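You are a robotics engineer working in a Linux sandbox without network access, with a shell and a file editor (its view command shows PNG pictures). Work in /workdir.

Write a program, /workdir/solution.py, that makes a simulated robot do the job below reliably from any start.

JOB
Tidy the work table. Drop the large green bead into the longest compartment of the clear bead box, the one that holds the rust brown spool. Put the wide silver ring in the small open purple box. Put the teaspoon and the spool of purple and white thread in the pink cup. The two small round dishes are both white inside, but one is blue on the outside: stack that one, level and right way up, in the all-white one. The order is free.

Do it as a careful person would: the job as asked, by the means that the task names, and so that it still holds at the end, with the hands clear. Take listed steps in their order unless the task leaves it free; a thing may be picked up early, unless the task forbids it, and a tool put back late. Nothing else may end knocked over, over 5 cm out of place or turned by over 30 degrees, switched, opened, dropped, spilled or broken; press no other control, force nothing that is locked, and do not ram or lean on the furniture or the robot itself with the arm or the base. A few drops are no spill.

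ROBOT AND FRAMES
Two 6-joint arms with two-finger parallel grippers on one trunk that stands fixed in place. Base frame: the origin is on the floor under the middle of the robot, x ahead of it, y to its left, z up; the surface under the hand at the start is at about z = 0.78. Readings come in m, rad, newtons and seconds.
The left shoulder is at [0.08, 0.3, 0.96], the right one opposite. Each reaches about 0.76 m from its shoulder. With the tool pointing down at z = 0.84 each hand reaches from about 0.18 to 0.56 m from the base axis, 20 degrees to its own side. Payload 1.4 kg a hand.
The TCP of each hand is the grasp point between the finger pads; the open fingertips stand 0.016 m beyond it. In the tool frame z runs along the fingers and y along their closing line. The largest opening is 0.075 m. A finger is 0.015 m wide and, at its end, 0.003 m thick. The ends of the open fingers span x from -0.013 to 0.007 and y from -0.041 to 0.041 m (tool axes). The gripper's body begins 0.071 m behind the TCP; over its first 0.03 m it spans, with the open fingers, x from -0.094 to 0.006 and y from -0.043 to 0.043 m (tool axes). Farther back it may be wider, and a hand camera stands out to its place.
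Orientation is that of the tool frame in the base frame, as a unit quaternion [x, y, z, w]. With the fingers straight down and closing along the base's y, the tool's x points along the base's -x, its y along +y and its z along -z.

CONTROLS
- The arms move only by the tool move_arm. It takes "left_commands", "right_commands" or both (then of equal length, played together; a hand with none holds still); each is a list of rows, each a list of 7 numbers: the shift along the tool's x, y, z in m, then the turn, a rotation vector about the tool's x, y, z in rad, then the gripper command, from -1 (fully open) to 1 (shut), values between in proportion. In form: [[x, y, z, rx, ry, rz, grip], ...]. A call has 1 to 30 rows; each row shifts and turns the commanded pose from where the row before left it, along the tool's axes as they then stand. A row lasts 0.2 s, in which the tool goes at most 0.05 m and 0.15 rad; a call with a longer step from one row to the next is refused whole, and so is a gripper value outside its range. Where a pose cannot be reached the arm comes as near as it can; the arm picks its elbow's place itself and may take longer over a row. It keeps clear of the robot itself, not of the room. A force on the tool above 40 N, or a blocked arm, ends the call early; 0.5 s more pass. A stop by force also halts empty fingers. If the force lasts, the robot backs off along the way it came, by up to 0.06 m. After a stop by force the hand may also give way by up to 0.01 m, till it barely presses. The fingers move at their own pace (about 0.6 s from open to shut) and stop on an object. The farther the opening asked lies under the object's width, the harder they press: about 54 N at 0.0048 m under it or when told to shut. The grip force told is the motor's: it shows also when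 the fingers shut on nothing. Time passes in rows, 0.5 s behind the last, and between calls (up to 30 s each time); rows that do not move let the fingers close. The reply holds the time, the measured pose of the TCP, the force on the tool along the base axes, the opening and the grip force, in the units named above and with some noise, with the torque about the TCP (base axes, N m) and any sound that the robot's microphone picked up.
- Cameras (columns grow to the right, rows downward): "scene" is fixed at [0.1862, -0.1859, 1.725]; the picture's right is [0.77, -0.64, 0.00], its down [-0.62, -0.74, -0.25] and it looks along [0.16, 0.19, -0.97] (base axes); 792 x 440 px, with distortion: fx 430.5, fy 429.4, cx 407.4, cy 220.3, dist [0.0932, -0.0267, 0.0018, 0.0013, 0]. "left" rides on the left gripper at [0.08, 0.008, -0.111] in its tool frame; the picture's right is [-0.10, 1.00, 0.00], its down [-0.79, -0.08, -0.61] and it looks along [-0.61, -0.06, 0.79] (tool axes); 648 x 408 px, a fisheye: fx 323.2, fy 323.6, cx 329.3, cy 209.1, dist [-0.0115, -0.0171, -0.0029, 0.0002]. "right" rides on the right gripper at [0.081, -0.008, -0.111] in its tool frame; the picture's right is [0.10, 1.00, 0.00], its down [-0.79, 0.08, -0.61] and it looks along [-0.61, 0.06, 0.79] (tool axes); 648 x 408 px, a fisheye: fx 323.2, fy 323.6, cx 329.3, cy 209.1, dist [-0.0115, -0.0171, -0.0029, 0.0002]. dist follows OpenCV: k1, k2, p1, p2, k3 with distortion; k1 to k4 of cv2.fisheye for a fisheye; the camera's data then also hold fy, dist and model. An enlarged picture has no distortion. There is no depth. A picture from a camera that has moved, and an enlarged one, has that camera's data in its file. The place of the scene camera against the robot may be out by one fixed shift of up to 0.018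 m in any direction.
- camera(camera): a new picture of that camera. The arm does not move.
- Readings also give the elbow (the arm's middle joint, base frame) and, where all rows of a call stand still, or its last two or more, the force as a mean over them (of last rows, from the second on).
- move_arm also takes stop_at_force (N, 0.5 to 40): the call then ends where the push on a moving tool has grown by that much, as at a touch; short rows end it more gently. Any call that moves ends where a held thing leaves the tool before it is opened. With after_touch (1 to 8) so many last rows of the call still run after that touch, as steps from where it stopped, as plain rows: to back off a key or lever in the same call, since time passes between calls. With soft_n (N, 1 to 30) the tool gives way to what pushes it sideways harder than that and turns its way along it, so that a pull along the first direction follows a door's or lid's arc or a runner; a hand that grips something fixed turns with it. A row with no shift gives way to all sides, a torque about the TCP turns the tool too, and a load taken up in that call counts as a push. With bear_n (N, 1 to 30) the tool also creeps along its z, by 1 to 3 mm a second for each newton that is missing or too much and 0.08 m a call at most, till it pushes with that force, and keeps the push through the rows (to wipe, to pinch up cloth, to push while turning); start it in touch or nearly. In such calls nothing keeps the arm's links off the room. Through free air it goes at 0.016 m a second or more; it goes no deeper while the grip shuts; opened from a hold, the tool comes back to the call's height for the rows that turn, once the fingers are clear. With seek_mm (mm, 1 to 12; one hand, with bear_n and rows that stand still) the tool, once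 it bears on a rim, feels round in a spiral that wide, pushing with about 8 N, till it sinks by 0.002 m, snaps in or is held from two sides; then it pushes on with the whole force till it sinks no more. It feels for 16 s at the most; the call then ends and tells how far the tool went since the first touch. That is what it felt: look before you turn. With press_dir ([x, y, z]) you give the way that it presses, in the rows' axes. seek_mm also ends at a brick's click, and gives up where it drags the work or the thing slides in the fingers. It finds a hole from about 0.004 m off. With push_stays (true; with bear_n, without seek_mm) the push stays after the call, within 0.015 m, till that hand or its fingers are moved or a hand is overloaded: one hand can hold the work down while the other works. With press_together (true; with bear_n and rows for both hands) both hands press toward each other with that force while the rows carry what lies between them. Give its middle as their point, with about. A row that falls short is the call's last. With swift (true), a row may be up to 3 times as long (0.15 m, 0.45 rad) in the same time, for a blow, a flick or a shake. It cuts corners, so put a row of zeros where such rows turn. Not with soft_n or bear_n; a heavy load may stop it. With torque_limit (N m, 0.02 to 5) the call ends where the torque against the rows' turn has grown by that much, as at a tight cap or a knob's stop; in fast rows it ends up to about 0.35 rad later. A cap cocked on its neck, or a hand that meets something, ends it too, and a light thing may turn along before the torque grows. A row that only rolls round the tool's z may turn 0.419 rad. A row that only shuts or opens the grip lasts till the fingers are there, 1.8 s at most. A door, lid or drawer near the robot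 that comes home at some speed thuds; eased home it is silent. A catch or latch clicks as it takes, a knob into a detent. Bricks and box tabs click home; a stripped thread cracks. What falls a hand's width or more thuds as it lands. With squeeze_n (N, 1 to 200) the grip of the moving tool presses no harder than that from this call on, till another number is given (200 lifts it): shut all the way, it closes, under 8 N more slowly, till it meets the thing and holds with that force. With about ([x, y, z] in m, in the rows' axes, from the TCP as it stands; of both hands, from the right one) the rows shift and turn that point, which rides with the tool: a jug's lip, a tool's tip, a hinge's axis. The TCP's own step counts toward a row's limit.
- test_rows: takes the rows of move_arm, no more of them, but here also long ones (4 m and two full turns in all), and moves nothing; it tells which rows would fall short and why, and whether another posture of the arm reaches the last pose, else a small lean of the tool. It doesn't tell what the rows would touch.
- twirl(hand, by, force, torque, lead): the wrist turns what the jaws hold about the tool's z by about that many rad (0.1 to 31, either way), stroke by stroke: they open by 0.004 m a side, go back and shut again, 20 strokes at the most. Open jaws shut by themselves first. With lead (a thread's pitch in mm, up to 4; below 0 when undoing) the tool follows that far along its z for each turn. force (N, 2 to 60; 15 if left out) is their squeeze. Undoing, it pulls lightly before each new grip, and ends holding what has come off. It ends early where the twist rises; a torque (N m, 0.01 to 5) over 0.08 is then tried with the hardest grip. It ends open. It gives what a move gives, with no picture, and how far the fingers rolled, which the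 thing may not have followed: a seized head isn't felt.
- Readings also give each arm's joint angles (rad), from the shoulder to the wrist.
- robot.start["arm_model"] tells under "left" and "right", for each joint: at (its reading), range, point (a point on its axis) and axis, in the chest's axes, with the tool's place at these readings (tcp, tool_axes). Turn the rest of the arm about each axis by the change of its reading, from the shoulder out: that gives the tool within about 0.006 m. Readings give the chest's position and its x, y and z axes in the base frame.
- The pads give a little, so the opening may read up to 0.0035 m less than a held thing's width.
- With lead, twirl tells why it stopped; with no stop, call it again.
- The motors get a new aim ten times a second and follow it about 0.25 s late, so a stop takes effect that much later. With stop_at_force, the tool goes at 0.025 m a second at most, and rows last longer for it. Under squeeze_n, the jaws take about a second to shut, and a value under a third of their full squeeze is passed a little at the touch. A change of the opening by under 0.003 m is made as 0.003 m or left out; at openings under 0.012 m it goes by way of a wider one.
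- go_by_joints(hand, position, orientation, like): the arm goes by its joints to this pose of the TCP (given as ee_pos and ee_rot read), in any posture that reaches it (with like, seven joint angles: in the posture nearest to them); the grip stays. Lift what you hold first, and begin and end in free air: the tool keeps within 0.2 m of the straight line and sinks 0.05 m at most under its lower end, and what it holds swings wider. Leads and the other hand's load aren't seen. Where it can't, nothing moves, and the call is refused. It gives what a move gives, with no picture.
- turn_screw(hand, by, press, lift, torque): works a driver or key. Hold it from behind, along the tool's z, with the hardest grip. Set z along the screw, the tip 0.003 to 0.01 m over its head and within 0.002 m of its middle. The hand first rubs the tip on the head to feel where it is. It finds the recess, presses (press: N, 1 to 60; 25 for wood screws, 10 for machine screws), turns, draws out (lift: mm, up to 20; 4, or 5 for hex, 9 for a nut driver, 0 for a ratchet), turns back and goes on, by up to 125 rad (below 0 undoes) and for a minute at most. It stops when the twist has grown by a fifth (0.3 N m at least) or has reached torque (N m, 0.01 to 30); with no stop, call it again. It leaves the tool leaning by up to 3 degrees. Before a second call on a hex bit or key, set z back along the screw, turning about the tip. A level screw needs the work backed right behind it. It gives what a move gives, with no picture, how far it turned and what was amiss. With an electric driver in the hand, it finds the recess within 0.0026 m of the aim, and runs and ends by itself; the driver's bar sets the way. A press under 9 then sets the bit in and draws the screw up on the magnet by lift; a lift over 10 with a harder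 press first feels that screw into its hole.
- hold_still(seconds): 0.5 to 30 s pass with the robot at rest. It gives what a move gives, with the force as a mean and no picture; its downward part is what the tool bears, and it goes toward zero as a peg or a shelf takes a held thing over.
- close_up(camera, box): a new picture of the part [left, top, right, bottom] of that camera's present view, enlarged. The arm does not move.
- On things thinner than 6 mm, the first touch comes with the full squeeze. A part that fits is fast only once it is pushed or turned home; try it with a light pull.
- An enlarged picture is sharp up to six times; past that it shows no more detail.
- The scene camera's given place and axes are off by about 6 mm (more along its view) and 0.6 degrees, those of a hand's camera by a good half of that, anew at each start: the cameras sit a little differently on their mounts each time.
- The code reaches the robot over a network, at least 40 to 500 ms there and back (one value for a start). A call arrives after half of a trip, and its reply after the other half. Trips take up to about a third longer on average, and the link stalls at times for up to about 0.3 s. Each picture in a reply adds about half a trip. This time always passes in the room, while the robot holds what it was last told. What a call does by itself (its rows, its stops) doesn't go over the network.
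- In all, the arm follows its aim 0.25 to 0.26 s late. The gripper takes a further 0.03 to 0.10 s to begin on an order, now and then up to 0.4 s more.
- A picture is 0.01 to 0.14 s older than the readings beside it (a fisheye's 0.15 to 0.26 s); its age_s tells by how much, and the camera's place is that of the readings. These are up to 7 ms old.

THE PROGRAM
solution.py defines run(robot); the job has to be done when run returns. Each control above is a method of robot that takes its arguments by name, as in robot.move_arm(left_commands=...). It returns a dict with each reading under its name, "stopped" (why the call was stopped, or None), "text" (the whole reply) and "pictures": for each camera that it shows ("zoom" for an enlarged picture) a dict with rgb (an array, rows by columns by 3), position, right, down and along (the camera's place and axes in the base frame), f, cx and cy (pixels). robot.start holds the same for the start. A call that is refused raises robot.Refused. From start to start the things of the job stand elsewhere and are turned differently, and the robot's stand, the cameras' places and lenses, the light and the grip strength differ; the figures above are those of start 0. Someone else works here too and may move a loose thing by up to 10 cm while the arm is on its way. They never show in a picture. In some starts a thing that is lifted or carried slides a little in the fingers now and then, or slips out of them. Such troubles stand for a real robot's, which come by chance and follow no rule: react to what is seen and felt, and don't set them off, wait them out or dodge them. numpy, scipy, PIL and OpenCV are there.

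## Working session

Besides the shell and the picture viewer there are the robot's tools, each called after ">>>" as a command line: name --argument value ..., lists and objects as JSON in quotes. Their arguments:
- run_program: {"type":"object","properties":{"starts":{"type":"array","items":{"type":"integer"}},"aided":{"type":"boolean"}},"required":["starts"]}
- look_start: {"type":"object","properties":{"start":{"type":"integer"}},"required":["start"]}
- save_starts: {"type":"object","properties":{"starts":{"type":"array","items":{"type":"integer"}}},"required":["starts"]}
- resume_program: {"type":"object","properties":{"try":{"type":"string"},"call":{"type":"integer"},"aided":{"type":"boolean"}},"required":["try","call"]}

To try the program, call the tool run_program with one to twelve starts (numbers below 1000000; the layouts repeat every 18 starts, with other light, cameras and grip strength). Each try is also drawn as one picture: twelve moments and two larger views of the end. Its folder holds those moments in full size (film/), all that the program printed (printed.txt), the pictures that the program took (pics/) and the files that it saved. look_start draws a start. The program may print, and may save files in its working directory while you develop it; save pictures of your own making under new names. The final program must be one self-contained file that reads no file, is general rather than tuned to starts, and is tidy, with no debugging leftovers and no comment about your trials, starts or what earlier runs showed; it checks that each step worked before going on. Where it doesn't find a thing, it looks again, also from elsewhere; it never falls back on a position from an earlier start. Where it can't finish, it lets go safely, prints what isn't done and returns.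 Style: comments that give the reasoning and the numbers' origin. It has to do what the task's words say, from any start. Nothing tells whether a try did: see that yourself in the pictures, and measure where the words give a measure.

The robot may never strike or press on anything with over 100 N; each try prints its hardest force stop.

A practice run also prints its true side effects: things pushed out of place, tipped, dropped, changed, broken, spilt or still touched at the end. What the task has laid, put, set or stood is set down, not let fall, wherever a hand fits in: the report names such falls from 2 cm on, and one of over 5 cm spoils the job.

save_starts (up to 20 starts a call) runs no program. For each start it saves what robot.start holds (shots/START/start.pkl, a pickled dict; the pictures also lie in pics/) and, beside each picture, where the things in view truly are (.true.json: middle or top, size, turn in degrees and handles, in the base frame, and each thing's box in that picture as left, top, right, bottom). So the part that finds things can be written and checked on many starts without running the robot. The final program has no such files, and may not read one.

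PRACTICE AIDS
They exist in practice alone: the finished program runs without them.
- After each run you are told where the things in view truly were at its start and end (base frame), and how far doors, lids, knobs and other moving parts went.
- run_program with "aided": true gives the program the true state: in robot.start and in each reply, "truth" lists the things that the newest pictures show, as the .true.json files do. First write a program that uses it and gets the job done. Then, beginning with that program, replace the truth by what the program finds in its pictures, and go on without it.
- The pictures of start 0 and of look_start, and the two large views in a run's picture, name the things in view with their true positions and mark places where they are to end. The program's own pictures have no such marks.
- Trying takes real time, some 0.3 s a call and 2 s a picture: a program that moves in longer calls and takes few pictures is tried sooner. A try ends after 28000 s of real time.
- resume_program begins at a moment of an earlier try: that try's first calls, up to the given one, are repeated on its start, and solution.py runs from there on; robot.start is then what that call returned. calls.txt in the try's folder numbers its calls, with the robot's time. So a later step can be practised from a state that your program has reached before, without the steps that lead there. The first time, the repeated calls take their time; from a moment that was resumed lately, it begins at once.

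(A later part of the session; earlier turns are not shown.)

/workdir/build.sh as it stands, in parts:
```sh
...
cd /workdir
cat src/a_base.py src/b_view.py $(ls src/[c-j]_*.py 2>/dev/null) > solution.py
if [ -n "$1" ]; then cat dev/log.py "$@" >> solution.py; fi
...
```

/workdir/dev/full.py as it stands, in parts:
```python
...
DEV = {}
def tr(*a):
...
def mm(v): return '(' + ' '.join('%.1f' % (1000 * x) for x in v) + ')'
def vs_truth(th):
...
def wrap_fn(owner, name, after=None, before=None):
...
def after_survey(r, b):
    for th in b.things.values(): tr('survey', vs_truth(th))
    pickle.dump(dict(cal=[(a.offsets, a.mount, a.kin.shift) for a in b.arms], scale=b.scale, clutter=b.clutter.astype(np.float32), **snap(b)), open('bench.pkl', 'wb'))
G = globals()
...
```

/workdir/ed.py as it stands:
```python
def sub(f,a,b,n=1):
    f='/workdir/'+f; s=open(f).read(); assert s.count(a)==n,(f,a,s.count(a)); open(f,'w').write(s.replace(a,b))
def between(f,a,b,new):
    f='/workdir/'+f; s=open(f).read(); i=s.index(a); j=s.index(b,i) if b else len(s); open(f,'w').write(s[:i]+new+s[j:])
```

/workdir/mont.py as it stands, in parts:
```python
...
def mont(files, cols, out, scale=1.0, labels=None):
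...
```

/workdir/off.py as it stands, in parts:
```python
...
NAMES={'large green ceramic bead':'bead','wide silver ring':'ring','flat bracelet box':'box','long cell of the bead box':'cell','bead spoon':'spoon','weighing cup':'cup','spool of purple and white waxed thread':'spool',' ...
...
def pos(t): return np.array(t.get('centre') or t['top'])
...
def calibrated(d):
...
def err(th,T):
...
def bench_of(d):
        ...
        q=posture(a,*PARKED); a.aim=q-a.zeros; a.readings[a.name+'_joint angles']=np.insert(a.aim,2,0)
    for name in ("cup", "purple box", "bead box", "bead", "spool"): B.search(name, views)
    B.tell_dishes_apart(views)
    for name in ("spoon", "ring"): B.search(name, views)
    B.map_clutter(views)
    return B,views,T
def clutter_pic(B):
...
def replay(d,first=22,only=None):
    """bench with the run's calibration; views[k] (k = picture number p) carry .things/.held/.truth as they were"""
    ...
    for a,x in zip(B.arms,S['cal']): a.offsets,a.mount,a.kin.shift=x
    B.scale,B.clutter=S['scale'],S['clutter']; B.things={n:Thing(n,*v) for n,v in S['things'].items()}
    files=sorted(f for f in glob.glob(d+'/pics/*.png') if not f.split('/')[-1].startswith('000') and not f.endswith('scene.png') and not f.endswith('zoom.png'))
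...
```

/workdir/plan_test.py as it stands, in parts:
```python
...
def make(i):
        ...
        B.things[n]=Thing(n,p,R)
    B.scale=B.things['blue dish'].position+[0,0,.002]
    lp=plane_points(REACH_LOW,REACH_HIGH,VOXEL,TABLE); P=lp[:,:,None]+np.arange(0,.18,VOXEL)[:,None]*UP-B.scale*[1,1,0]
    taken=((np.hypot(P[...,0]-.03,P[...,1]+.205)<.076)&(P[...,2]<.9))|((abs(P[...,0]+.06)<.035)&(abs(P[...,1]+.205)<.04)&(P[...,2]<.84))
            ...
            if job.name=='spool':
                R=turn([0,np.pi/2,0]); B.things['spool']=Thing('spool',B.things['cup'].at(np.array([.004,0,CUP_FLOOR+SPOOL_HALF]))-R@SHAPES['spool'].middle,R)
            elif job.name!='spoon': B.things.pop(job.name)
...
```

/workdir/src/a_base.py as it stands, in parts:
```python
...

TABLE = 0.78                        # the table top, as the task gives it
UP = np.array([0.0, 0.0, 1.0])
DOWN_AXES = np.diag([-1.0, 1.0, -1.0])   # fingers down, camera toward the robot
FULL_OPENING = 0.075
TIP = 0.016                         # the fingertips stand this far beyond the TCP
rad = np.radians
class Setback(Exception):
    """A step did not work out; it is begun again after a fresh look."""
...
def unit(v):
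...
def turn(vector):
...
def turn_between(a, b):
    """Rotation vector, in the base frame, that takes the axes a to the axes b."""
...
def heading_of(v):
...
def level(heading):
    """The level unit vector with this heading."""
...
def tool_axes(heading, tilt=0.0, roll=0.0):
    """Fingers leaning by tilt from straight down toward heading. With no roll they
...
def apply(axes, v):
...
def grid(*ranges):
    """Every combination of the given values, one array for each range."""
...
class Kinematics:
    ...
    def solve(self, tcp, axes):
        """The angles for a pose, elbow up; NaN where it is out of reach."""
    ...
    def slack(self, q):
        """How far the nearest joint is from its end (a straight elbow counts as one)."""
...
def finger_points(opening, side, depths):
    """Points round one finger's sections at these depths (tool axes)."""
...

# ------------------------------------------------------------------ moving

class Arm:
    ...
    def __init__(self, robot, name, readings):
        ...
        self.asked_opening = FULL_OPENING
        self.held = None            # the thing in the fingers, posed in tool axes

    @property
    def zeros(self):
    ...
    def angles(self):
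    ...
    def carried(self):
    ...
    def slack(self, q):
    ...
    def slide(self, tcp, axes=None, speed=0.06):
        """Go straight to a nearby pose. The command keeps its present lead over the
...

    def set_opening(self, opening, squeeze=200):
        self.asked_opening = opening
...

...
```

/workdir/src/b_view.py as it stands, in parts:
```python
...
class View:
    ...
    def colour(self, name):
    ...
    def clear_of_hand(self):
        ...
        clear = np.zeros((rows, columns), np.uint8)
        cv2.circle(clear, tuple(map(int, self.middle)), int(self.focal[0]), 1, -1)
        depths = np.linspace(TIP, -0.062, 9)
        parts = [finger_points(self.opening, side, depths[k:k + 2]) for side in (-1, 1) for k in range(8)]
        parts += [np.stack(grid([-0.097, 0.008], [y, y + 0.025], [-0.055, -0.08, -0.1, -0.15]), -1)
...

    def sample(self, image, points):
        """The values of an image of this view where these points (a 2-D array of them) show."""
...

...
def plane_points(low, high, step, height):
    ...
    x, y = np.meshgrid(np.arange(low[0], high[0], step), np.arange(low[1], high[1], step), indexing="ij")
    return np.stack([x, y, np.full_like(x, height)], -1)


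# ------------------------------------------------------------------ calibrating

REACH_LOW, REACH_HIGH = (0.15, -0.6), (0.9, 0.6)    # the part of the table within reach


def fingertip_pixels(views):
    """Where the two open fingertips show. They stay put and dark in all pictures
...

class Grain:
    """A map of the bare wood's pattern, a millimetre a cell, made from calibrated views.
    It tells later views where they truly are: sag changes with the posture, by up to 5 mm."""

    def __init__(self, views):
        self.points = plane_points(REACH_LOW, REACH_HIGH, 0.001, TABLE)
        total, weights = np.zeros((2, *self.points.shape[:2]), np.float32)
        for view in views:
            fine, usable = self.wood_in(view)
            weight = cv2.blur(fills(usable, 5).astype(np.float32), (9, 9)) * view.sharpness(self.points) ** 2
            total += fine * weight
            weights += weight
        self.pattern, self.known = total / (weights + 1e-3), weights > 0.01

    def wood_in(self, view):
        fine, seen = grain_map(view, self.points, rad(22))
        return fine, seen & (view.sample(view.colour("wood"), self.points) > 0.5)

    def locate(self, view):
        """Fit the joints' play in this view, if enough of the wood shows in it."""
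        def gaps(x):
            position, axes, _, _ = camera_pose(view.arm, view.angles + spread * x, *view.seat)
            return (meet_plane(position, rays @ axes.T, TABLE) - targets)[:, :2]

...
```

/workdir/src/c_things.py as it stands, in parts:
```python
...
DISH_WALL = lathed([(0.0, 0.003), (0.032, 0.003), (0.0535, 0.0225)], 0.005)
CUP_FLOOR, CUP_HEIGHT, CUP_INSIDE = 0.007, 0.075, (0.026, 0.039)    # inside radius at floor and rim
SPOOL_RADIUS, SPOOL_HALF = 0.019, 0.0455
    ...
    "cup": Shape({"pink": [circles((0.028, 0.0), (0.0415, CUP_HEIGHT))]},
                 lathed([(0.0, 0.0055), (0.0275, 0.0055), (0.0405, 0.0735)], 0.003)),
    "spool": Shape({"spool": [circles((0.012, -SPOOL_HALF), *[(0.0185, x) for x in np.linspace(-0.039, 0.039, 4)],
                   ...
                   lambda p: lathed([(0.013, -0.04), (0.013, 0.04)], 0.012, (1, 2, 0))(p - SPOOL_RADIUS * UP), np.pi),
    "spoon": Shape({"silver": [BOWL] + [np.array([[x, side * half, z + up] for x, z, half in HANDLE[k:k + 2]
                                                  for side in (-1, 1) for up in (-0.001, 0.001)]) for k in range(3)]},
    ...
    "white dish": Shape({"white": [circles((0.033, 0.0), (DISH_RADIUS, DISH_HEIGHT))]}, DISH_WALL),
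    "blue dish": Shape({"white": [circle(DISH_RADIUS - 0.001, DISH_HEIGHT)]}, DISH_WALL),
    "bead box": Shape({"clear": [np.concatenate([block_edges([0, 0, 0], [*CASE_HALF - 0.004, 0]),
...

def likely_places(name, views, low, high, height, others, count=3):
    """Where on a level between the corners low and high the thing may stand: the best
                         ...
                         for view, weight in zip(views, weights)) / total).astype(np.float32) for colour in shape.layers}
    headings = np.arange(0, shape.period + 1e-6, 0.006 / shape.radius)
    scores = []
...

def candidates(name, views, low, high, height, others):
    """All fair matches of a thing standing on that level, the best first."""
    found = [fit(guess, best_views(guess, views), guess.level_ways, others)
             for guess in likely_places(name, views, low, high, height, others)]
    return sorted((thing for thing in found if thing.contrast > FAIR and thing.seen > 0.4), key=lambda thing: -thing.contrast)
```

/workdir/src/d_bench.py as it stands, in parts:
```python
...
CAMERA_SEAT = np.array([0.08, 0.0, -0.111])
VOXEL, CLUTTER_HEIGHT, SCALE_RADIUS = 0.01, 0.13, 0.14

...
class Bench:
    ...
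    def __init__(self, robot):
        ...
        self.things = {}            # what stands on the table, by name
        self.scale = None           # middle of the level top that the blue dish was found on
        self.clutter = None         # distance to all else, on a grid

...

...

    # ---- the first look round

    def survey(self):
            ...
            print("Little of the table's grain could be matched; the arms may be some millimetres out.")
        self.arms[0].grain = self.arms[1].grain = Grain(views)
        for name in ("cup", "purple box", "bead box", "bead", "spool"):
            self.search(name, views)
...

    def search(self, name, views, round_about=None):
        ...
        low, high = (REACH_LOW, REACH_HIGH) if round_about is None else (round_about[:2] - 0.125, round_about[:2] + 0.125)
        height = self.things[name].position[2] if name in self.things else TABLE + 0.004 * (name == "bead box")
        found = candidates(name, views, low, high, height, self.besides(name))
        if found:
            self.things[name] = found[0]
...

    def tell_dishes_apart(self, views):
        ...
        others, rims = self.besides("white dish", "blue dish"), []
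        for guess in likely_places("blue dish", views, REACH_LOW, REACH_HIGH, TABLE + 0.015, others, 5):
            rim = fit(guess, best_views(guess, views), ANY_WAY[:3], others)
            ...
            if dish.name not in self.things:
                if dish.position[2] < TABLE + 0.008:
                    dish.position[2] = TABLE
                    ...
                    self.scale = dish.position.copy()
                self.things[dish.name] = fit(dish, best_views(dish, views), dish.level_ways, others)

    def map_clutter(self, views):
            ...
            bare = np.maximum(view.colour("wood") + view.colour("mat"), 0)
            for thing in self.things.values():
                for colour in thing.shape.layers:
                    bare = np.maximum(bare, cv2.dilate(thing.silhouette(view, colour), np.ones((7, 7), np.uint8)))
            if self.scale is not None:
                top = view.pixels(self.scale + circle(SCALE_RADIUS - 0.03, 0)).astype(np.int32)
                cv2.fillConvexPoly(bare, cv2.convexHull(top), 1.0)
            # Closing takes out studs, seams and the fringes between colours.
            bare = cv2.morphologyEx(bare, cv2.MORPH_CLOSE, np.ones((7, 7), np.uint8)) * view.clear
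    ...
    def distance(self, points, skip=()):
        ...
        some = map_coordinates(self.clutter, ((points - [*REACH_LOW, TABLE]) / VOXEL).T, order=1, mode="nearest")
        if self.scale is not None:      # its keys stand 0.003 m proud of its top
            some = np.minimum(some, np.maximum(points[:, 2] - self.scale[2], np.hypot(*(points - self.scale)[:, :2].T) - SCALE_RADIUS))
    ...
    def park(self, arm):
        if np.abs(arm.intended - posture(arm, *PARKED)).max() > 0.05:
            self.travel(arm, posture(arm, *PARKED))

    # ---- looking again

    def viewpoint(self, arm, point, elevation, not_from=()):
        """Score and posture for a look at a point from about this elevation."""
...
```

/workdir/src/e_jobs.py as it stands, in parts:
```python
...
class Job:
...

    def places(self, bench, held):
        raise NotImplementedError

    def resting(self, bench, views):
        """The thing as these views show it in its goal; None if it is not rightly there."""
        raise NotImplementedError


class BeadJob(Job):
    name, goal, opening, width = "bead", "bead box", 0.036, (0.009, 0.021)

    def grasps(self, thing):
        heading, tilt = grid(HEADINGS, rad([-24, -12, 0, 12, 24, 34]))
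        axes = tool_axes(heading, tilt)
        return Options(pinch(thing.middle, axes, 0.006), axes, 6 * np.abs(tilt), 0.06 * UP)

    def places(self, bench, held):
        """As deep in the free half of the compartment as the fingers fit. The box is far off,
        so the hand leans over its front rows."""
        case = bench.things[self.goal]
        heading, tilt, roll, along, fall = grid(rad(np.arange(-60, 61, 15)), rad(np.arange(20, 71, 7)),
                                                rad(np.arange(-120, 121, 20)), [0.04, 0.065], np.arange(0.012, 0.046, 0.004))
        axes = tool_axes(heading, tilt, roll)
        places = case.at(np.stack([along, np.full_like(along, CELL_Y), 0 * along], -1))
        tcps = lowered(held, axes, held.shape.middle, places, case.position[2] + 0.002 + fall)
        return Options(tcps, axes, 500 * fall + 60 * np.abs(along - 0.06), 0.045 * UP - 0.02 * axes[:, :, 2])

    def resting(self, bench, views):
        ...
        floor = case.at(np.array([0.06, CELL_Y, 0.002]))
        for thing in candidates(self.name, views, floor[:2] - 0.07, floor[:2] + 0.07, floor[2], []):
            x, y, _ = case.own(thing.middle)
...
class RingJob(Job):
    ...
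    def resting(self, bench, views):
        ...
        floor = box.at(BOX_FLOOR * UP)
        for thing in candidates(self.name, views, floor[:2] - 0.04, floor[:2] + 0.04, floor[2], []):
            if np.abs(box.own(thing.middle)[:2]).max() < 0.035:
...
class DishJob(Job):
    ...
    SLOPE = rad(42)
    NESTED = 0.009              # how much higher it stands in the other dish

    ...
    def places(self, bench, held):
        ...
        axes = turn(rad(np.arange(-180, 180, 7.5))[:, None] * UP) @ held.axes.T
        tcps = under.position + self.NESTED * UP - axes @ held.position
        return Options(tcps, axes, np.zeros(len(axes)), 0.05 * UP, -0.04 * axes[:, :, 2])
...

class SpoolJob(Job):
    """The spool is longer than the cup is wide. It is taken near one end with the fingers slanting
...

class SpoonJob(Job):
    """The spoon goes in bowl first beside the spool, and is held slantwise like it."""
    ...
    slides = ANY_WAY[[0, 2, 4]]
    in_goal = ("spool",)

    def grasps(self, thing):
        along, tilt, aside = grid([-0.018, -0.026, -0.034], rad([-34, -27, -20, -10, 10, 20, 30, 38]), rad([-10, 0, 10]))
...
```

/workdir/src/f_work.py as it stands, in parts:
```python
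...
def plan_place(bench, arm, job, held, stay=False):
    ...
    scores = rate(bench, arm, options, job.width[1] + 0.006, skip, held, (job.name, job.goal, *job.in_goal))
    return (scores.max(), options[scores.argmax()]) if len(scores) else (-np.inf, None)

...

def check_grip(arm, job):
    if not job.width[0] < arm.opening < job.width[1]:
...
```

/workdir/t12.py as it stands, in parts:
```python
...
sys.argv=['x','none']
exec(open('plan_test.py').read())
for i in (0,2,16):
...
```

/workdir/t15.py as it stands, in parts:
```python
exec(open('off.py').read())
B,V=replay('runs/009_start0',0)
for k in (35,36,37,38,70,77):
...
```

```bash
cd /workdir; python3 - <<'E'
from ed import *
# ---------- base
sub('src/a_base.py','''TABLE = 0.78                        # the table top, as the task gives it
''','''TABLE = 0.78                        # the table top, as the task gives it
MAT = TABLE + 0.004                 # the top of the knitted mat on it
''')
sub('src/a_base.py','''        self.held = None            # the thing in the fingers, posed in tool axes
''','''        self.held = None            # the thing in the fingers, posed in tool axes
        self.way_out = None         # while the hand is down among things: the TCP to come back to
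''')
sub('src/a_base.py','''# ------------------------------------------------------------------ moving
''','''def finger_slices(opening):
    depths = np.linspace(TIP, -0.062, 9)
    return [finger_points(opening, side, depths[k:k + 2]) for side in (-1, 1) for k in range(8)]


# ------------------------------------------------------------------ moving
''')
sub('src/a_base.py','''    def set_opening(self''','''    def come_out(self):
        if self.way_out is not None:
            self.slide(self.way_out)
            self.way_out = None

    def set_opening(self''')
# ---------- view
between('src/b_view.py','''        depths = np.linspace(TIP, -0.062, 9)
        parts''','    def sample','''        body = [np.stack(grid([-0.097, 0.008], [y, y + 0.025], [-0.055, -0.08, -0.1, -0.15]), -1)
                for y in np.arange(-0.075, 0.07, 0.025)]
        return clear.astype(bool) & ~self.covered([self.from_tool(part) for part in finger_slices(self.opening) + body])

    def covered(self, parts):
        """The pixels that show these convex parts, and three more all round."""
        mask = np.zeros(self.rgb.shape[:2], np.uint8)
        for part in parts:
            cv2.fillConvexPoly(mask, cv2.convexHull(self.pixels(part).astype(np.int32)), 1)
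        return cv2.dilate(mask, np.ones((7, 7), np.uint8)) > 0

''')
sub('src/b_view.py','int(self.focal[0]), 1, -1)','int(self.focal[0]) - 3, 1, -1)')
sub('src/b_view.py','''    return np.stack([x, y, np.full_like(x, height)], -1)
''','''    return np.stack([x, y, np.full_like(x, height)], -1)


def overhead(views, images, points, weights):
    """The mean of one image for each view at these points; a sharper view counts more."""
    shares = [view.sample(weight.astype(np.float32), points) * view.sharpness(points) for view, weight in zip(views, weights)]
    total = sum(view.sample(image, points) * share for view, image, share in zip(views, images, shares))
    return (total / (sum(shares) + 0.5)).astype(np.float32)
''')
between('src/b_view.py','class Grain:','    def locate','''class Grain:
    """A map of the pattern of wood and mat, a millimetre a cell, made from calibrated views.
    It tells later views where they truly are: sag changes with the posture, by up to 5 mm."""

    def __init__(self, views, mat):
        self.points = plane_points(REACH_LOW, REACH_HIGH, 0.001, TABLE)
        self.on_mat = mat.beside(self.points) < 0
        self.points[self.on_mat, 2] = MAT
        total, weights = np.zeros((2, *self.points.shape[:2]), np.float32)
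        for view in views:
            fine, usable = self.seen_in(view)
            weight = cv2.blur(fills(usable, 5).astype(np.float32), (9, 9)) * view.sharpness(self.points) ** 2
            total += fine * weight
            weights += weight
        self.pattern, self.known = total / (weights + 1e-3), weights > 0.01

    def seen_in(self, view):
        fine, seen = grain_map(view, self.points, rad(22))
        wood, mat = (view.sample(view.colour(colour), self.points) for colour in ("wood", "mat"))
        return fine, seen & (np.where(self.on_mat, mat, wood) > 0.5)

''')
sub('src/b_view.py','self.wood_in(view)','self.seen_in(view)')
sub('src/b_view.py','if enough of the wood shows','if enough of the pattern shows')
sub('src/b_view.py','rays @ axes.T, TABLE) - targets)','rays @ axes.T, targets[:, 2]) - targets)')
# ---------- things
sub('src/c_things.py','circle(DISH_RADIUS - 0.001, DISH_HEIGHT)','circle(DISH_RADIUS, DISH_HEIGHT)')
sub('src/c_things.py','= 0.007, 0.075, (0.026, 0.039)','= 0.004, 0.075, (0.0255, 0.039)')
sub('src/c_things.py','lathed([(0.0, 0.0055), (0.0275, 0.0055), (0.0405, 0.0735)], 0.003)','lathed([(0.0, 0.0025), (0.027, 0.0025), (0.0405, 0.0735)], 0.003)')
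sub('src/c_things.py','''    "spoon": Shape(''','''    # What shows well of the spool once it stands in the cup, with the origin on top.
    "spool's top": Shape({"yellow": [circle(0.0125, 0.0)], "spool": [circles((0.012, 0.0), (0.0185, -0.006), (0.0185, -0.03))]}, None),
    "spoon": Shape(''')
between('src/c_things.py','def likely_places','    headings =','''def likely_places(name, views, low, high, ground, others, count=3):
    """Where between the corners low and high the thing may stand, at the heights that ground
    gives: the best matches of its outline from above with the mean of the views' colours."""
    shape = SHAPES[name]
    step = 0.002 if shape.radius < 0.1 else 0.004
    half = int((shape.radius + 0.012) / step)
    points = plane_points(np.subtract(low, half * step), np.add(high, half * step), step, shape.middle[2])
    points[..., 2] += ground(points)
    weights = [telling(view, others) for view in views]
    maps = {colour: overhead(views, [view.colour(colour) for view in views], points, weights) for colour in shape.layers}
''')
sub('src/c_things.py','''def candidates(name, views, low, high, height, others):
    """All fair matches of a thing standing on that level, the best first."""''','''def candidates(name, views, low, high, ground, others):
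    """All fair matches of a thing standing on that ground, the best first."""''')
sub('src/c_things.py','likely_places(name, views, low, high, height, others)]','likely_places(name, views, low, high, ground, others)]')
open('src/c_things.py','a').write('''

class Slab:
    """A level rectangle that things can lie on, found as a patch of one colour:
    the largest, or the one that lies most closely round a point."""

    def __init__(self, colour, views, top, round_point=None):
        points = plane_points(REACH_LOW, REACH_HIGH, 0.004, top)
        patch = overhead(views, [view.colour(colour) for view in views], points, [view.clear for view in views]) > 0.5
        _, labels = cv2.connectedComponents(cv2.morphologyEx(patch.astype(np.uint8), cv2.MORPH_OPEN, np.ones((4, 4), np.uint8)))
        near = True if round_point is None else np.linalg.norm(points - round_point, axis=-1) < 0.08
        label = np.bincount(labels[(labels > 0) & near], minlength=1).argmax()
        middle, size, angle = cv2.minAreaRect(points[labels == label][:, :2].astype(np.float32)) if label else ((0, 0), (0, 0), 0)
        self.middle, self.half, self.axes = np.array([*middle, top]), np.array(size) / 2 + 0.002, turn(rad(angle) * UP)

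    def beside(self, points):
        """How far points lie outside its edges."""
        return (np.abs((points - self.middle) @ self.axes)[..., :2] - self.half).max(-1)
''')
E
cat > t17.py <<'E'
exec(open('off.py').read())
ims=[]
for d in sorted(glob.glob('runs/007*')):
    log,arms,views,T=calibrated(d)
    p=pos(T['blue']).copy(); p[2]=.802
    m=Slab('mat',views,MAT); s=Slab('black',views,.802,p)
    print(d,m.middle.round(3),m.half.round(3),np.degrees(heading_of(m.axes[:,0])).round(),(s.middle-p).round(3),s.half.round(3),np.degrees(heading_of(s.axes[:,0])).round())
    points = plane_points(REACH_LOW, REACH_HIGH, 0.004, .802)
    ims.append(cv2.cvtColor((255*overhead(views,[v.colour('black') for v in views],points,[v.clear for v in views])).astype(np.uint8),cv2.COLOR_GRAY2BGR))
mont(ims,2,'v/s.png',1.5)
E
python3 t17.py
```

```text
runs/007_start0 [0.71  0.134 0.784] [0.352 0.19 ] 90.0 [-0.016  0.003  0.   ] [0.082 0.106] 90.0
runs/007_start2 [0.76  0.158 0.784] [0.138 0.281] 0.0 [-0.014  0.005  0.   ] [0.082 0.104] 90.0
runs/007_start7 [0.76  0.19  0.784] [0.348 0.14 ] 90.0 [-0.052  0.003  0.   ] [0.086 0.072] 88.0
runs/007_start9 [0.733 0.136 0.784] [0.165 0.352] 1.0 [-0.016  0.003  0.   ] [0.104 0.082] 0.0
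```

View /workdir/v/s.png

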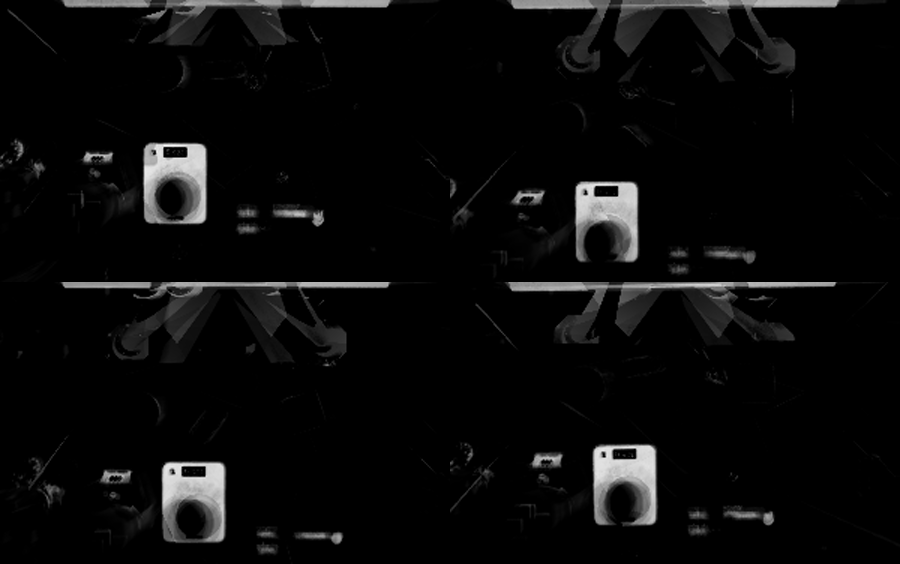

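```bash
cd /workdir; python3 - <<'E'
from ed import *
between('src/c_things.py','class Slab:','    def beside','''class Slab:
    """A level rectangle that things can lie on: it encloses the large patches of its
    colour, or only the one under a thing that stands on it."""

    def __init__(self, colour, views, top, under=None):
        points = plane_points(REACH_LOW, REACH_HIGH, 0.004, top)
        weights = [telling(view, [under] if under else []) for view in views]
        patch = overhead(views, [view.colour(colour) for view in views], points, weights) > 0.5
        near = np.linalg.norm(points - under.position, axis=-1) < under.shape.radius if under else np.ones_like(patch)
        patch = patch | near if under else patch
        _, labels, stats, _ = cv2.connectedComponentsWithStats(
            cv2.morphologyEx(patch.astype(np.uint8), cv2.MORPH_OPEN, np.ones((4, 4), np.uint8)))
        kept = [label for label in np.unique(labels[near]) if label and stats[label, cv2.CC_STAT_AREA] > 300]
        middle, size, angle = cv2.minAreaRect(points[np.isin(labels, kept)][:, :2].astype(np.float32)) if kept else ((0, 0), (0, 0), 0)
        self.middle, self.half, self.axes = np.array([*middle, top]), np.array(size) / 2 + 0.003, turn(rad(angle) * UP)

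''')
# ---------- bench
sub('src/d_bench.py','VOXEL, CLUTTER_HEIGHT, SCALE_RADIUS = 0.01, 0.13, 0.14','VOXEL, CLUTTER_HEIGHT = 0.01, 0.13')
sub('src/d_bench.py','''        self.scale = None           # middle of the level top that the blue dish was found on
''','''        self.mat = self.scale = None    # the slabs; the scale is the one under a raised dish
''')
sub('src/d_bench.py','''    # ---- the first look round
''','''    def ground(self, points):
        """The height of what a thing would lie on at these points."""
        height = np.full(points.shape[:-1], TABLE)
        for slab in filter(None, (self.mat, self.scale)):
            height[slab.beside(points) < 0] = slab.middle[2]
        return height

    # ---- the first look round
''')
sub('src/d_bench.py','''        self.arms[0].grain = self.arms[1].grain = Grain(views)
''','''        self.take_stock(views)

    def take_stock(self, views):
        self.mat = Slab("mat", views, MAT)
        self.arms[0].grain = self.arms[1].grain = Grain(views, self.mat)
''')
between('src/d_bench.py','        height = self.things[name].position[2]','        if found:','''        found = candidates(name, views, low, high, self.ground, self.besides(name))
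''')
sub('src/d_bench.py','REACH_HIGH, TABLE + 0.015, others, 5)','REACH_HIGH, lambda points: TABLE + 0.015, others, 5)')
between('src/d_bench.py','                if dish.position[2] < TABLE + 0.008:','                self.things[dish.name]','''                if dish.position[2] > TABLE + 0.012 and self.scale is None:
                    self.scale = Slab("black", views, dish.position[2], dish)
                dish.position[2] = self.ground(dish.position)
''')
between('src/d_bench.py','''            if self.scale is not None:
                top''','            # Closing','''            if self.scale is not None:
                bare = np.maximum(bare, view.covered([self.scale.middle + block_edges(0, [*self.scale.half, 0]) @ self.scale.axes.T]))
''')
between('src/d_bench.py','        if self.scale is not None:      # its keys','        for thing in self.things.values():','''        if self.scale is not None:
            some = np.minimum(some, np.maximum(points[:, 2] - self.scale.middle[2], self.scale.beside(points)))
''')
between('src/d_bench.py','    def viewpoint(',None,'''    def viewpoint(self, arm, point, elevation, not_along=()):
        """Score and posture for a look at a point from about this elevation, past the
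        other hand, and from another side than the directions not_along."""
        heading, tilt, roll, aside, far = grid(
            rad(np.arange(-180, 180, 20)), rad([0, 12, 25, 38, 50]), rad(np.arange(-180, 180, 30)), [-0.4, 0, 0.4], [0.22, 0.3])
        axes = tool_axes(heading, tilt, roll)
        # Some 18 degrees under the picture's top edge the point is clear of the fingers.
        ray = apply(axes, unit(np.stack([np.full_like(aside, -0.33), aside, np.ones_like(aside)], -1)))
        postures = arm.kin.solve(point - far[:, None] * ray - axes @ CAMERA_SEAT, axes)
        score = -10 * np.abs(np.arcsin(-ray[:, 2]) - elevation) - 15 * far - 2 * np.abs(aside)
        for direction in not_along:
            score -= 8 * np.maximum(unit(ray[:, :2]) @ unit(direction[:2] + 1e-9), 0) ** 2
        score -= 0.5 * np.nan_to_num(np.abs(postures - arm.intended)).max(1)
        balls, radii = arm_balls(self.other(arm), self.other(arm).angles[None])
        between = np.clip(ray @ (point - balls[0]).T, 0, far[:, None])
        score -= 10 * (np.linalg.norm(point - between[..., None] * ray[:, None] - balls, axis=-1) < radii + 0.025).any(1)
        best = np.flatnonzero(arm.slack(postures) > 0.12)
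        best = best[np.argsort(-score[best])[:600]]
        fingers, rest = self.clearances(arm, postures[best], arm.opening)
        best = best[(fingers > 0.035) & (rest > 0.03) & (arm.kin.pose(postures[best])[0][:, 2] > TABLE + 0.1)]
        return (score[best[0]], postures[best[0]]) if len(best) else (-np.inf, None)

    def look(self, arm):
        """A view without the pixels that the other hand's fingers may hide."""
        view, other = arm.look(), self.other(arm)
        tcp, axes = other.pose
        if np.linalg.norm(tcp - view.position) < 0.4 and view.sees(tcp[None, None]):
            view.clear &= ~view.covered([tcp + part @ axes.T for part in finger_slices(other.opening)])
        return view

    def look_at(self, point, elevation, arms, not_along=()):
        """A view of a point by the better placed of these arms, in a list; empty if none can get there."""
        plans = [(*self.viewpoint(arm, point, elevation, not_along), arm) for arm in arms]
        _, goal, arm = max(plans, key=lambda plan: plan[0], default=(0, None, None))
        if goal is None:
            return []
        self.travel(arm, goal)
        return [self.look(arm)]

    def look_round(self, point, elevations):
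        """Views of a point by the free hands, each from another side. Yields all so far after each."""
        views, free = [], [arm for arm in self.arms if not arm.held]
        for elevation in elevations:
            sides = [point - view.position for view in views[-2:] if np.linalg.norm((point - view.position)[:2]) > 0.08]
            views = views + self.look_at(point, elevation, free, sides)
            yield views

    def follow_up(self, name, views):
        """Bring a thing's place up to date from fresh views. False if they do not show it."""
        old = self.things[name]
        new = fit(old, views, old.level_ways, self.besides(name))
        if name == "bead box" and len(views) < 3:
            # It has no sharp outline: a view or two tell whether it has stayed, but not finely where it is.
            return new.contrast > FAIR and np.linalg.norm(new.position - old.position) < 0.02
        if new.contrast > FAIR and new.seen > 0.4 and (new.contrast > SURE or apart(old, new) < 0.005):
            self.things[name] = new
            return True
        return self.search(name, views, old.position)

    def notice_changes(self, views, names):
        """Follow up those of these things that ought to show plainly in the views and do not."""
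        for name in names:
            weights = [telling(view, self.besides(name)) for view in views]
            thing = judged(self.things[name], views, weights)
            if thing.seen > 0.7 and thing.contrast < 0.3 and max(view.sharpness(thing.middle) for view in views) > 0.5:
                found = candidates(name, views, thing.position[:2] - 0.125, thing.position[:2] + 0.125, self.ground, self.besides(name))
                if found and found[0].contrast > SURE:
                    self.things[name] = found[0]

    def find_again(self, name):
        """Look for a thing from above where it was last, then from elsewhere, then all over the table."""
        for arm in self.arms:
            self.park(arm)
        views = []
        if name in self.things:
            for views in self.look_round(self.things[name].middle, (1.4, 1.0, 1.0)):
                if len(views) > 1 and self.follow_up(name, views):
                    return
        for arm in self.arms:
            if not arm.held:
                self.park(self.other(arm))
                for pose in SURVEY[2::2]:
                    self.travel(arm, posture(arm, *pose))
                    views.append(self.look(arm))
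                if self.search(name, views):
                    return
        raise Setback(f"the {name} is nowhere to be seen")
''')
# ---------- jobs
sub('src/e_jobs.py','''    def resting(self, bench, views):
        """The thing as these views show it in its goal; None if it is not rightly there."""
        raise NotImplementedError
''','''    def way_down(self, place):
        """Where the hand stops on its way to the place, from that place."""
        return [0.6 * place.come, 0.2 * place.come]

    def sees_goal(self, bench, views):
        return bench.follow_up(self.goal, views)

    def resting(self, bench, views):
        """The thing as these views show it in its goal; None if it is not rightly there."""
        raise NotImplementedError
''')
sub('src/e_jobs.py','floor[:2] + 0.07, floor[2], [])','floor[:2] + 0.07, lambda points: floor[2], [])')
sub('src/e_jobs.py','floor[:2] + 0.04, floor[2], [])','floor[:2] + 0.04, lambda points: floor[2], [])')
sub('src/e_jobs.py','NESTED = 0.009 ','NESTED = 0.011 ')
sub('src/e_jobs.py','tcps = under.position + self.NESTED * UP - axes','tcps = under.position + (self.NESTED + 0.003) * UP - axes')
between('src/e_jobs.py','''    def resting(self, bench, views):
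        under''','class SpoolJob','''    def sees_goal(self, bench, views):
        """The upper dish hides the lower one, so the stack is known by its rim's height."""
        old = bench.things[self.goal].position
        for rim in candidates(self.name, views, old[:2] - 0.125, old[:2] + 0.125, lambda points: old[2] + self.NESTED, []):
            rim = fit(rim, views, ANY_WAY[:3])
            if rim.contrast > SURE and abs(rim.position[2] - old[2] - self.NESTED) < 0.005:
                if np.linalg.norm((rim.position - old)[:2]) > 0.02:
                    bench.things[self.goal] = Thing(self.goal, rim.position - self.NESTED * UP, np.eye(3))
                return True
        return bench.follow_up(self.goal, views)

    def resting(self, bench, views):
        under = bench.things[self.goal]
        thing = fit(Thing(self.name, under.position + self.NESTED * UP, np.eye(3)), views, ANY_WAY[:5])
        off = thing.position - under.position - self.NESTED * UP
        level_enough = thing.axes[2, 2] > np.cos(rad(5))
        return thing if thing.contrast > SURE and level_enough and np.hypot(*off[:2]) < 0.012 and abs(off[2]) < 0.005 else None


''')
between('src/e_jobs.py','''    def places(self, bench, held):
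        """Upright by''','class SpoonJob','''    def places(self, bench, held):
        cup = bench.things[self.goal]
        end = np.sign(held.axes[:, 0] @ (held.middle - [0, 0, TIP / 2]))
        heading, lean, aside, fall = grid(HEADINGS, rad([-6, 0, 6, 12]), rad([-8, 0, 8]), [0.003, 0.007, 0.012, 0.018, 0.026, 0.035])
        axes = hanging(end * held.axes[:, 0], heading, lean, aside)
        foot = held.shape.middle + [end * SPOOL_HALF, 0, 0]
        tcps = lowered(held, axes, foot, cup.position, cup.position[2] + CUP_FLOOR + fall)
        room = room_in_cup(cup, in_base(tcps, axes, held.at(held.shape.points)))
        cost = 700 * fall + 30 * np.hypot(lean, aside) + 3000 * np.maximum(0.003 - room, 0)
        return Options(tcps, axes, cost, (CUP_HEIGHT + 0.015 - fall)[:, None] * UP, 0.06 * UP)[room > 0]

    def resting(self, bench, views):
        """Its top stands out of the cup; its foot is as nearly under that as the wall allows."""
        cup = bench.things[self.goal]
        guesses = [Thing("spool's top", cup.at(np.array([x, y, CUP_FLOOR + 2 * SPOOL_HALF])), np.eye(3))
                   for x, y in zip(*grid(*[np.arange(-0.03, 0.031, 0.0075)] * 2))]
        top = best_fit(guesses, views, ANY_WAY[:3], [])
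        x, y, z = cup.own(top.position)
        if top.contrast < FAIR or np.hypot(x, y) > 0.036 or not 0.085 < z < 0.11:
            return None
        foot = cup.at(np.array([x, y, 0]) * min(1, 0.007 / (np.hypot(x, y) + 1e-9)) + CUP_FLOOR * UP)
        along = unit(top.position - foot)
        axes = turn(heading_of(along) * UP) @ turn([0, -np.arcsin(along[2]), 0])
        return Thing(self.name, top.position - axes @ [SPOOL_HALF, 0, SPOOL_RADIUS], axes)


''')
between('src/e_jobs.py','''    def places(self, bench, held):
        cup, spool''','''    def resting(self, bench, views):
        cup, guesses''','''    def places(self, bench, held):
        """The bowl goes down by the wall, beyond the spool (side 1) or on the hand's side of it."""
        cup, spool = bench.things[self.goal], bench.things.get("spool")
        heading, lean, side, fall = grid(HEADINGS, rad([-10, -5, 0, 5, 10, 15]), [-1, 1], [0.012, 0.018, 0.026, 0.035])
        axes = hanging(held.axes[:, 0], heading, lean, 0 * lean)
        outward = side[:, None] * level(heading)
        # The bowl is 9 mm deep, and its middle 23 mm from its tip.
        radius = np.interp(CUP_FLOOR + fall + 0.023, [CUP_FLOOR, CUP_HEIGHT], CUP_INSIDE) - 0.009
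        tcps = lowered(held, axes, np.array([0.047, 0, 0.007]), cup.position + radius[:, None] * outward, cup.position[2] + CUP_FLOOR + fall)
        cost = 400 * fall + 3 * (side < 0)
        if spool is not None and room_in_cup(cup, spool.middle[None]) > 0:
            # Where the spool leans, and where the handle would push its top aside, is the worse side.
            edge = outward @ (spool.at(np.array([SPOOL_HALF, 0, SPOOL_RADIUS])) - cup.position) + SPOOL_RADIUS
            cost += 500 * (edge - SPOOL_RADIUS) + 500 * np.maximum(edge - radius + 0.06 * np.tan(side * lean), 0)
        tips = ((tcps + axes @ held.at(self.POINT) - cup.position) * outward).sum(1)
        come = (2 * SPOOL_HALF + 0.015 - fall)[:, None] * UP + (CUP_INSIDE[1] - 0.004 - tips)[:, None] * outward
        return Options(tcps, axes, cost, come, 0.06 * UP - 0.03 * axes[:, :, 2])

    def way_down(self, place):
        """The point passes the spool's top far out, and only then, just over the rim, comes inward."""
        low = place.come - 0.028 * UP
        return [low, low * [0.25, 0.25, 1] - 0.004 * UP, 0.4 * low * [0, 0, 1]]

''')
sub('src/e_jobs.py','''    in_goal = ("spool",)
''','''    in_goal = ("spool",)
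    POINT = np.array([0.07, 0, 0.011])      # the bowl's tip
''')
between('src/f_work.py','def check_grip',None,'''def grips(arm, job):
    return job.width[0] < arm.opening < job.width[1]


def check_grip(arm, job):
    if not grips(arm, job):
        raise Setback(f"the {job.name} is not in the fingers")


def moved_since(bench, before):
    return any(apart(before[name], thing) > 0.01 for name, thing in bench.things.items() if name in before)


def take(bench, job):
    """Take the job's thing and lift it. Returns the arm that holds it."""
    for _ in range(4):
        for arm in bench.arms:
            bench.park(arm)
        arm, grasp = plan_grasp(bench, job)
        before = dict(bench.things)
        arm.set_opening(job.opening)
        bench.travel(arm, arm.kin.solve(grasp.tcps + grasp.come, grasp.axes))
        views = [arm.look()]
        bench.notice_changes(views, bench.loose(job.name))
        if not bench.follow_up(job.name, views):
            bench.find_again(job.name)
        elif not moved_since(bench, before):
            break
    else:
        raise Setback(f"the {job.name} does not stay where it is seen")
    planned = before[job.name]

    def aim():      # the grasp moves along with the thing
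        now = bench.things[job.name]
        swing = turn(((heading_of(now.axes[:, 0]) - heading_of(planned.axes[:, 0]) + np.pi / 2) % np.pi - np.pi / 2) * UP)
        return now.middle + swing @ (grasp.tcps - planned.middle), swing @ grasp.axes

    tcp, axes = aim()
    arm.way_out = tcp + grasp.come
    arm.slide(tcp + 0.7 * grasp.come, axes)
    arm.slide(tcp + 0.4 * grasp.come, axes)
    arm.settle(0.003)
    if not bench.follow_up(job.name, [arm.look()]) or apart(planned, bench.things[job.name]) > 0.015:
        raise Setback(f"the {job.name} is not where it was")
    tcp, axes = aim()
    arm.slide(tcp + 0.15 * grasp.come, axes, 0.04)
    arm.settle(0.002)
    arm.slide(tcp, axes, 0.03)
    arm.settle(0.0012, 3, 0.004)
    arm.set_opening(0.0, job.squeeze)
    check_grip(arm, job)
    # Closing centres the thing between the pads; only its height in them is as the arm stands.
    arm.held = bench.things.pop(job.name).into(np.array([*tcp[:2], arm.pose[0][2]]), axes)
    arm.taken_at, arm.way_out = (tcp, axes), tcp + grasp.go
    arm.come_out()
    check_grip(arm, job)
    return arm


def put(bench, arm, job):
    """Carry the held thing to its goal, see how both stand, and set it down."""
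    watcher = bench.other(arm)
    for attempt in range(6):
        score, place = plan_place(bench, arm, job, arm.held, attempt > 0)
        over = None if place is None else place.tcps + place.come
        if attempt and over is not None and np.linalg.norm(over - arm.pose[0]) < 0.025 and np.linalg.norm(turn_between(arm.pose[1], place.axes)) < 0.3:
            break
        if bench.park(watcher):     # it may have stood in the way of a better pose
            continue
        if place is None:
            raise Setback(f"the {job.name} cannot be put down as it is held")
        bench.travel(arm, arm.kin.solve(over, place.axes))
        arm.settle(0.004)
        check_grip(arm, job)
        views = [arm.look()]
        if len(job.slides):     # its own camera sees the held thing end on, so the other hand looks from the side
            ahead = place.axes[:, 2]
            views += bench.look_at((arm.carried().middle + bench.things[job.goal].middle) / 2, 0.6, [watcher], [ahead, -ahead])
        if not see_before_putting(bench, arm, job, views):
            bench.find_again(job.goal)
    else:
        raise Setback(f"the {job.goal} does not stay where it is seen")
    arm.way_out = over
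    for offset in [place.come, *job.way_down(place)]:
        arm.slide(place.tcps + offset, place.axes, 0.04)
        arm.settle(0.002, 3, 0.012)
    arm.slide(place.tcps, speed=0.03)
    arm.settle(0.002, 2, 0.003)
    check_grip(arm, job)
    DEVLOOK(bench, arm, job)
    let_go(bench, arm, place.tcps + place.go)


def let_go(bench, arm, way_out):
    arm.set_opening(arm.opening + 0.009)
    bench.things[arm.held.name], arm.held, arm.way_out = arm.carried(), None, way_out
    arm.come_out()


def see_before_putting(bench, arm, job, views):
    """Bring the goal, its neighbours and the hold on the thing up to date. False if the goal is not seen."""
    if len(job.slides):
        tcp, axes = arm.pose
        ways = np.hstack([job.slides[:, :3] @ axes.T, job.slides[:, 3:] @ axes.T])
        thing = fit(arm.carried(), views, ways, bench.besides(job.name))
        if thing.contrast > FAIR:
            arm.held = thing.into(tcp, axes)
    bench.notice_changes(views, bench.loose(job.goal))
    return bench.follow_up(job.goal, views)


def is_done(bench, job):
    """Look from two sides, and from a third if in doubt, whether the job's thing rests in its goal."""
    for _ in range(2):
        seen = False
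        for views in bench.look_round(bench.things[job.goal].middle, (1.4, 0.9, 0.9)):
            seen = len(views) > 1 and job.sees_goal(bench, views)
            thing = job.resting(bench, views) if seen else None
            if thing is not None:
                bench.things[job.name] = thing
                bench.placed.add(job.name)
                return True
        if seen:
            break
        bench.find_again(job.goal)
    bench.placed.discard(job.name)
    return False


def recover(bench, job):
    """After a setback: take the hands out, and set down what one still holds where it was taken."""
    for arm in bench.arms:
        if arm.held and not grips(arm, job):
            below = arm.carried().middle
            below[2] = bench.ground(below)
            bench.things[job.name], arm.held = Thing(job.name, below, np.eye(3)), None
        if not arm.held and arm.asked_opening == 0:
            arm.set_opening(job.opening)
        arm.come_out()
        if arm.held:
            tcp, axes = arm.taken_at
            bench.park(bench.other(arm))
            bench.travel(arm, arm.kin.solve(tcp + 0.05 * UP, axes))
            arm.slide(tcp + 0.003 * UP, speed=0.04)
            arm.settle(0.002, 2, 0.006)
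            let_go(bench, arm, tcp - 0.05 * axes[:, 2])


def do(bench, job):
    """Up to four goes at one job. True once it is seen to be done."""
    for attempt in range(4):
        try:
            if job.goal not in bench.things:
                bench.find_again(job.goal)
            if attempt or job.name not in bench.things:
                bench.find_again(job.name)
            put(bench, take(bench, job), job)
            if is_done(bench, job):
                return True
            print(f"The {job.name} does not rest in the {job.goal}.")
        except Setback as setback:
            print(f"Setback: {setback}.")
            recover(bench, job)
    return False


def run(robot):
    bench = Bench(robot)
    bench.survey()
    undone = [job for job in JOBS if not do(bench, job)]
    for arm in bench.arms:
        bench.park(arm)
    print("Not done:", [job.name for job in undone])
''')
sub('src/f_work.py','''    return (scores.max(), options[scores.argmax()]) if len(scores) else (-np.inf, None)''','''    return (scores.max(), options[scores.argmax()]) if np.isfinite(scores).any() else (-np.inf, None)''')
sub('src/a_base.py','''        self.way_out = None         #''','''        self.taken_at = None        # the pose in which it was taken
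        self.way_out = None         #''')
sub('src/d_bench.py','''        if np.abs(arm.intended - posture(arm, *PARKED)).max() > 0.05:
            self.travel(arm, posture(arm, *PARKED))
''','''        """True if the arm had to move."""
        away = np.abs(arm.intended - posture(arm, *PARKED)).max() > 0.05
        if away:
            self.travel(arm, posture(arm, *PARKED))
        return away
''')
sub('src/d_bench.py','''        self.mat = self.scale''','''        self.placed = set()         # the names of those that lie in their goals
        self.mat = self.scale''')
sub('src/d_bench.py','''    def ground(self, points):''','''    def loose(self, besides):
        """The names of the things that stand by themselves on the table and are large enough to be in the way."""
        hidden = {"white dish"} if "blue dish" in self.placed else set()
        return {"cup", "purple box", "spool", "white dish", "blue dish"} & set(self.things) - self.placed - hidden - {besides}

    def ground(self, points):''')
open('dev/full.py','a').write('''
def DEVLOOK(bench, arm, job):
    arm.look()
    if len(job.slides): bench.look(bench.other(arm))
    tr('RELEASE', vs_truth(arm.carried()), 'tilt', DEV['R'].truth.get({v: k for k, v in NAMES.items()}[job.name], {}).get('tilt'))
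wrap_fn(Bench, 'notice_changes', lambda r, b, *a: [tr('NOTICED', vs_truth(t)) for n, t in b.things.items() if t is not DEV['nb'].get(n)], lambda b, *a: DEV.update(nb=dict(b.things)))
''')
sub('dev/full.py','scale=b.scale,','slabs=[s and vars(s) for s in (b.mat, b.scale)],')
s=open('off.py').read()
s=s.replace("B.scale,B.clutter=S['scale'],S['clutter'];","B.mat,B.scale=[mkslab(x) for x in S.get('slabs',(None,None))]; B.clutter=S['clutter'];")
s+='''
def mkslab(x):
    if x is None: return None
    s=Slab.__new__(Slab); s.__dict__.update(x); return s
'''
s=s.replace('''    for name in ("cup", "purple box", "bead box", "bead", "spool"): B.search(name, views)
    B.tell_dishes_apart(views)
    for name in ("spoon", "ring"): B.search(name, views)
    B.map_clutter(views)
''','''    B.take_stock(views)
''')
open('off.py','w').write(s)
sub('plan_test.py',"B.scale=B.things['blue dish'].position+[0,0,.002]","c=B.things['blue dish'].position; B.scale=mkslab(dict(middle=c+[-.018,0,.0005],half=np.array([.11,.085]),axes=np.eye(3)))")
sub('plan_test.py',"-B.scale*[1,1,0]","-c*[1,1,0]")
sub('plan_test.py',"R=turn([0,np.pi/2,0]); B.things['spool']=Thing('spool',B.things['cup'].at(np.array([.004,0,","R=turn([0,-np.pi/2,0]); B.things['spool']=Thing('spool',B.things['cup'].at(np.array([.0,0,",2)
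E
cat > t17.py <<'E'
exec(open('off.py').read())
for d in sorted(glob.glob('runs/007*'))[:3]:
    t=time.time(); B,views,T=bench_of(d)
    print(d,time.time()-t,[(s.middle.round(3),s.half.round(3)) for s in (B.mat,B.scale)],*[n+err(t,T) for n,t in B.things.items()])
B,V=replay('runs/009_start0',0)
B.things=dict(V[70].things); th=JOBS[3].resting(B,[V[70],V[71]]); print(th.middle,th.axes[:,0],pos(V[71].truth['spool']))
B.things=dict(V[37].things); print(JOBS[2].sees_goal(B,[V[37],V[38]])); th=JOBS[2].resting(B,[V[37],V[38]]); print(th.position,th.axes[:,2],th.contrast)
E
python3 t17.py; python3 plan_test.py spo 0 2 7 12 16
```

```text
runs/007_start0 19.184746026992798 [(array([0.71 , 0.134, 0.784]), array([0.353, 0.191])), (array([ 0.642, -0.132,  0.803]), array([0.107, 0.083]))] cup(1.0 0.0 0.0|0 c0.88 s1.00) purple box(-0.0 1.7 0.0|-1 c0.88 s1.00) bead box(0.2 0.2 0.0|0 c0.77 s1.00) bead(1.1 1.1 0.0|0 c0.85 s1.00) spool(0.2 0.8 0.0|-1 c0.83 s1.00) blue dish(-0.1 0.1 0.8|0 c0.91 s1.00) white dish(0.0 0.9 0.0|0 c0.82 s1.00) spoon(-0.3 1.2 0.0|0 c0.64 s1.00) ring(1.3 1.1 0.0|0 c0.75 s1.00)
runs/007_start2 19.505608797073364 [(array([0.76 , 0.158, 0.784]), array([0.139, 0.282])), (array([ 0.742, -0.18 ,  0.803]), array([0.083, 0.107]))] cup(4.5 -0.7 0.0|0 c0.92 s1.00) purple box(2.4 -0.1 0.0|0 c0.89 s1.00) bead box(2.7 1.1 0.0|0 c0.71 s1.00) bead(2.5 -1.0 0.0|0 c0.97 s1.00) spool(4.0 -0.4 0.0|0 c0.86 s1.00) blue dish(3.3 0.7 0.8|0 c0.92 s1.00) white dish(4.1 -0.2 0.0|0 c0.89 s1.00) spoon(3.6 -0.5 0.0|0 c0.69 s1.00) ring(2.3 -1.3 0.0|0 c0.67 s1.00)
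runs/007_start7 19.94383144378662 [(array([0.76 , 0.19 , 0.784]), array([0.349, 0.141])), (array([ 0.738, -0.082,  0.803]), array([0.085, 0.107]))] cup(-1.2 0.5 0.0|0 c0.91 s1.00) purple box(-0.4 0.5 0.0|1 c0.87 s1.00) bead box(-0.1 1.5 0.0|-2 c0.65 s1.00) bead(-0.9 0.1 0.0|0 c0.89 s1.00) spool(-1.3 -0.6 0.0|0 c0.85 s1.00) blue dish(-1.3 0.2 0.6|0 c0.92 s1.00) white dish(-1.7 0.0 0.0|0 c0.89 s1.00) spoon(-1.9 1.8 0.0|0 c0.65 s1.00) ring(-1.1 0.9 0.0|0 c0.74 s1.00)
0 spool r z0.805 h-41 t27 camz+124 sl0.39 f19 r32 -> z0.863 h-15 t64 camz-23 sl0.58 f8 r31 low0.787 sc0 2s
0 spoon r z0.796 h-18 t19 camz+132 sl0.45 f45 r29 -> z0.893 h89 t74 camz-49 sl0.41 f10 r34 low0.796 sc1 1s
2 spool r z0.806 h48 t32 camz+50 sl0.68 f61 r34 -> z0.885 h-24 t57 camz+126 sl0.14 f8 r55 low0.802 sc-13 0s
2 spoon l z0.796 h-110 t19 camz+132 sl0.23 f47 r37 -> z0.893 h-89 t74 camz-49 sl0.33 f10 r34 low0.796 sc1 1s
7 spool l z0.806 h-36 t25 camz+67 sl0.25 f45 r7 -> z0.886 h29 t65 camz+119 sl0.40 f6 r43 low0.810 sc-15 0s
7 spoon l z0.796 h94 t9 camz+123 sl0.74 f28 r22 -> z0.890 h-89 t75 camz-49 sl0.40 f11 r29 low0.802 sc-2 1s
12 spool r z0.806 h-61 t22 camz+130 sl0.54 f34 r9 -> z0.857 h15 t64 camz-23 sl0.47 f6 r26 low0.787 sc-2 1s
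12 spoon l z0.796 h-171 t10 camz+123 sl0.36 f34 r45 -> z0.892 h-105 t75 camz-49 sl0.40 f12 r33 low0.796 sc0 1s
16 spool r z0.806 h109 t22 camz+130 sl0.77 f8 r19 -> z0.863 h-29 t64 camz-23 sl0.43 f8 r26 low0.787 sc0 1s
16 spoon l z0.796 h84 t9 camz+123 sl0.55 f96 r30 -> z0.892 h-119 t75 camz-49 sl0.26 f12 r33 low0.796 sc0 1sTraceback (most recent call last):
  File "/workdir/t17.py", line 6, in <module>
    B.things=dict(V[70].things); th=JOBS[3].resting(B,[V[70],V[71]]); print(th.middle,th.axes[:,0],pos(V[71].truth['spool']))
                                                                            ^^^^^^^^^
AttributeError: 'NoneType' object has no attribute 'middle'
```

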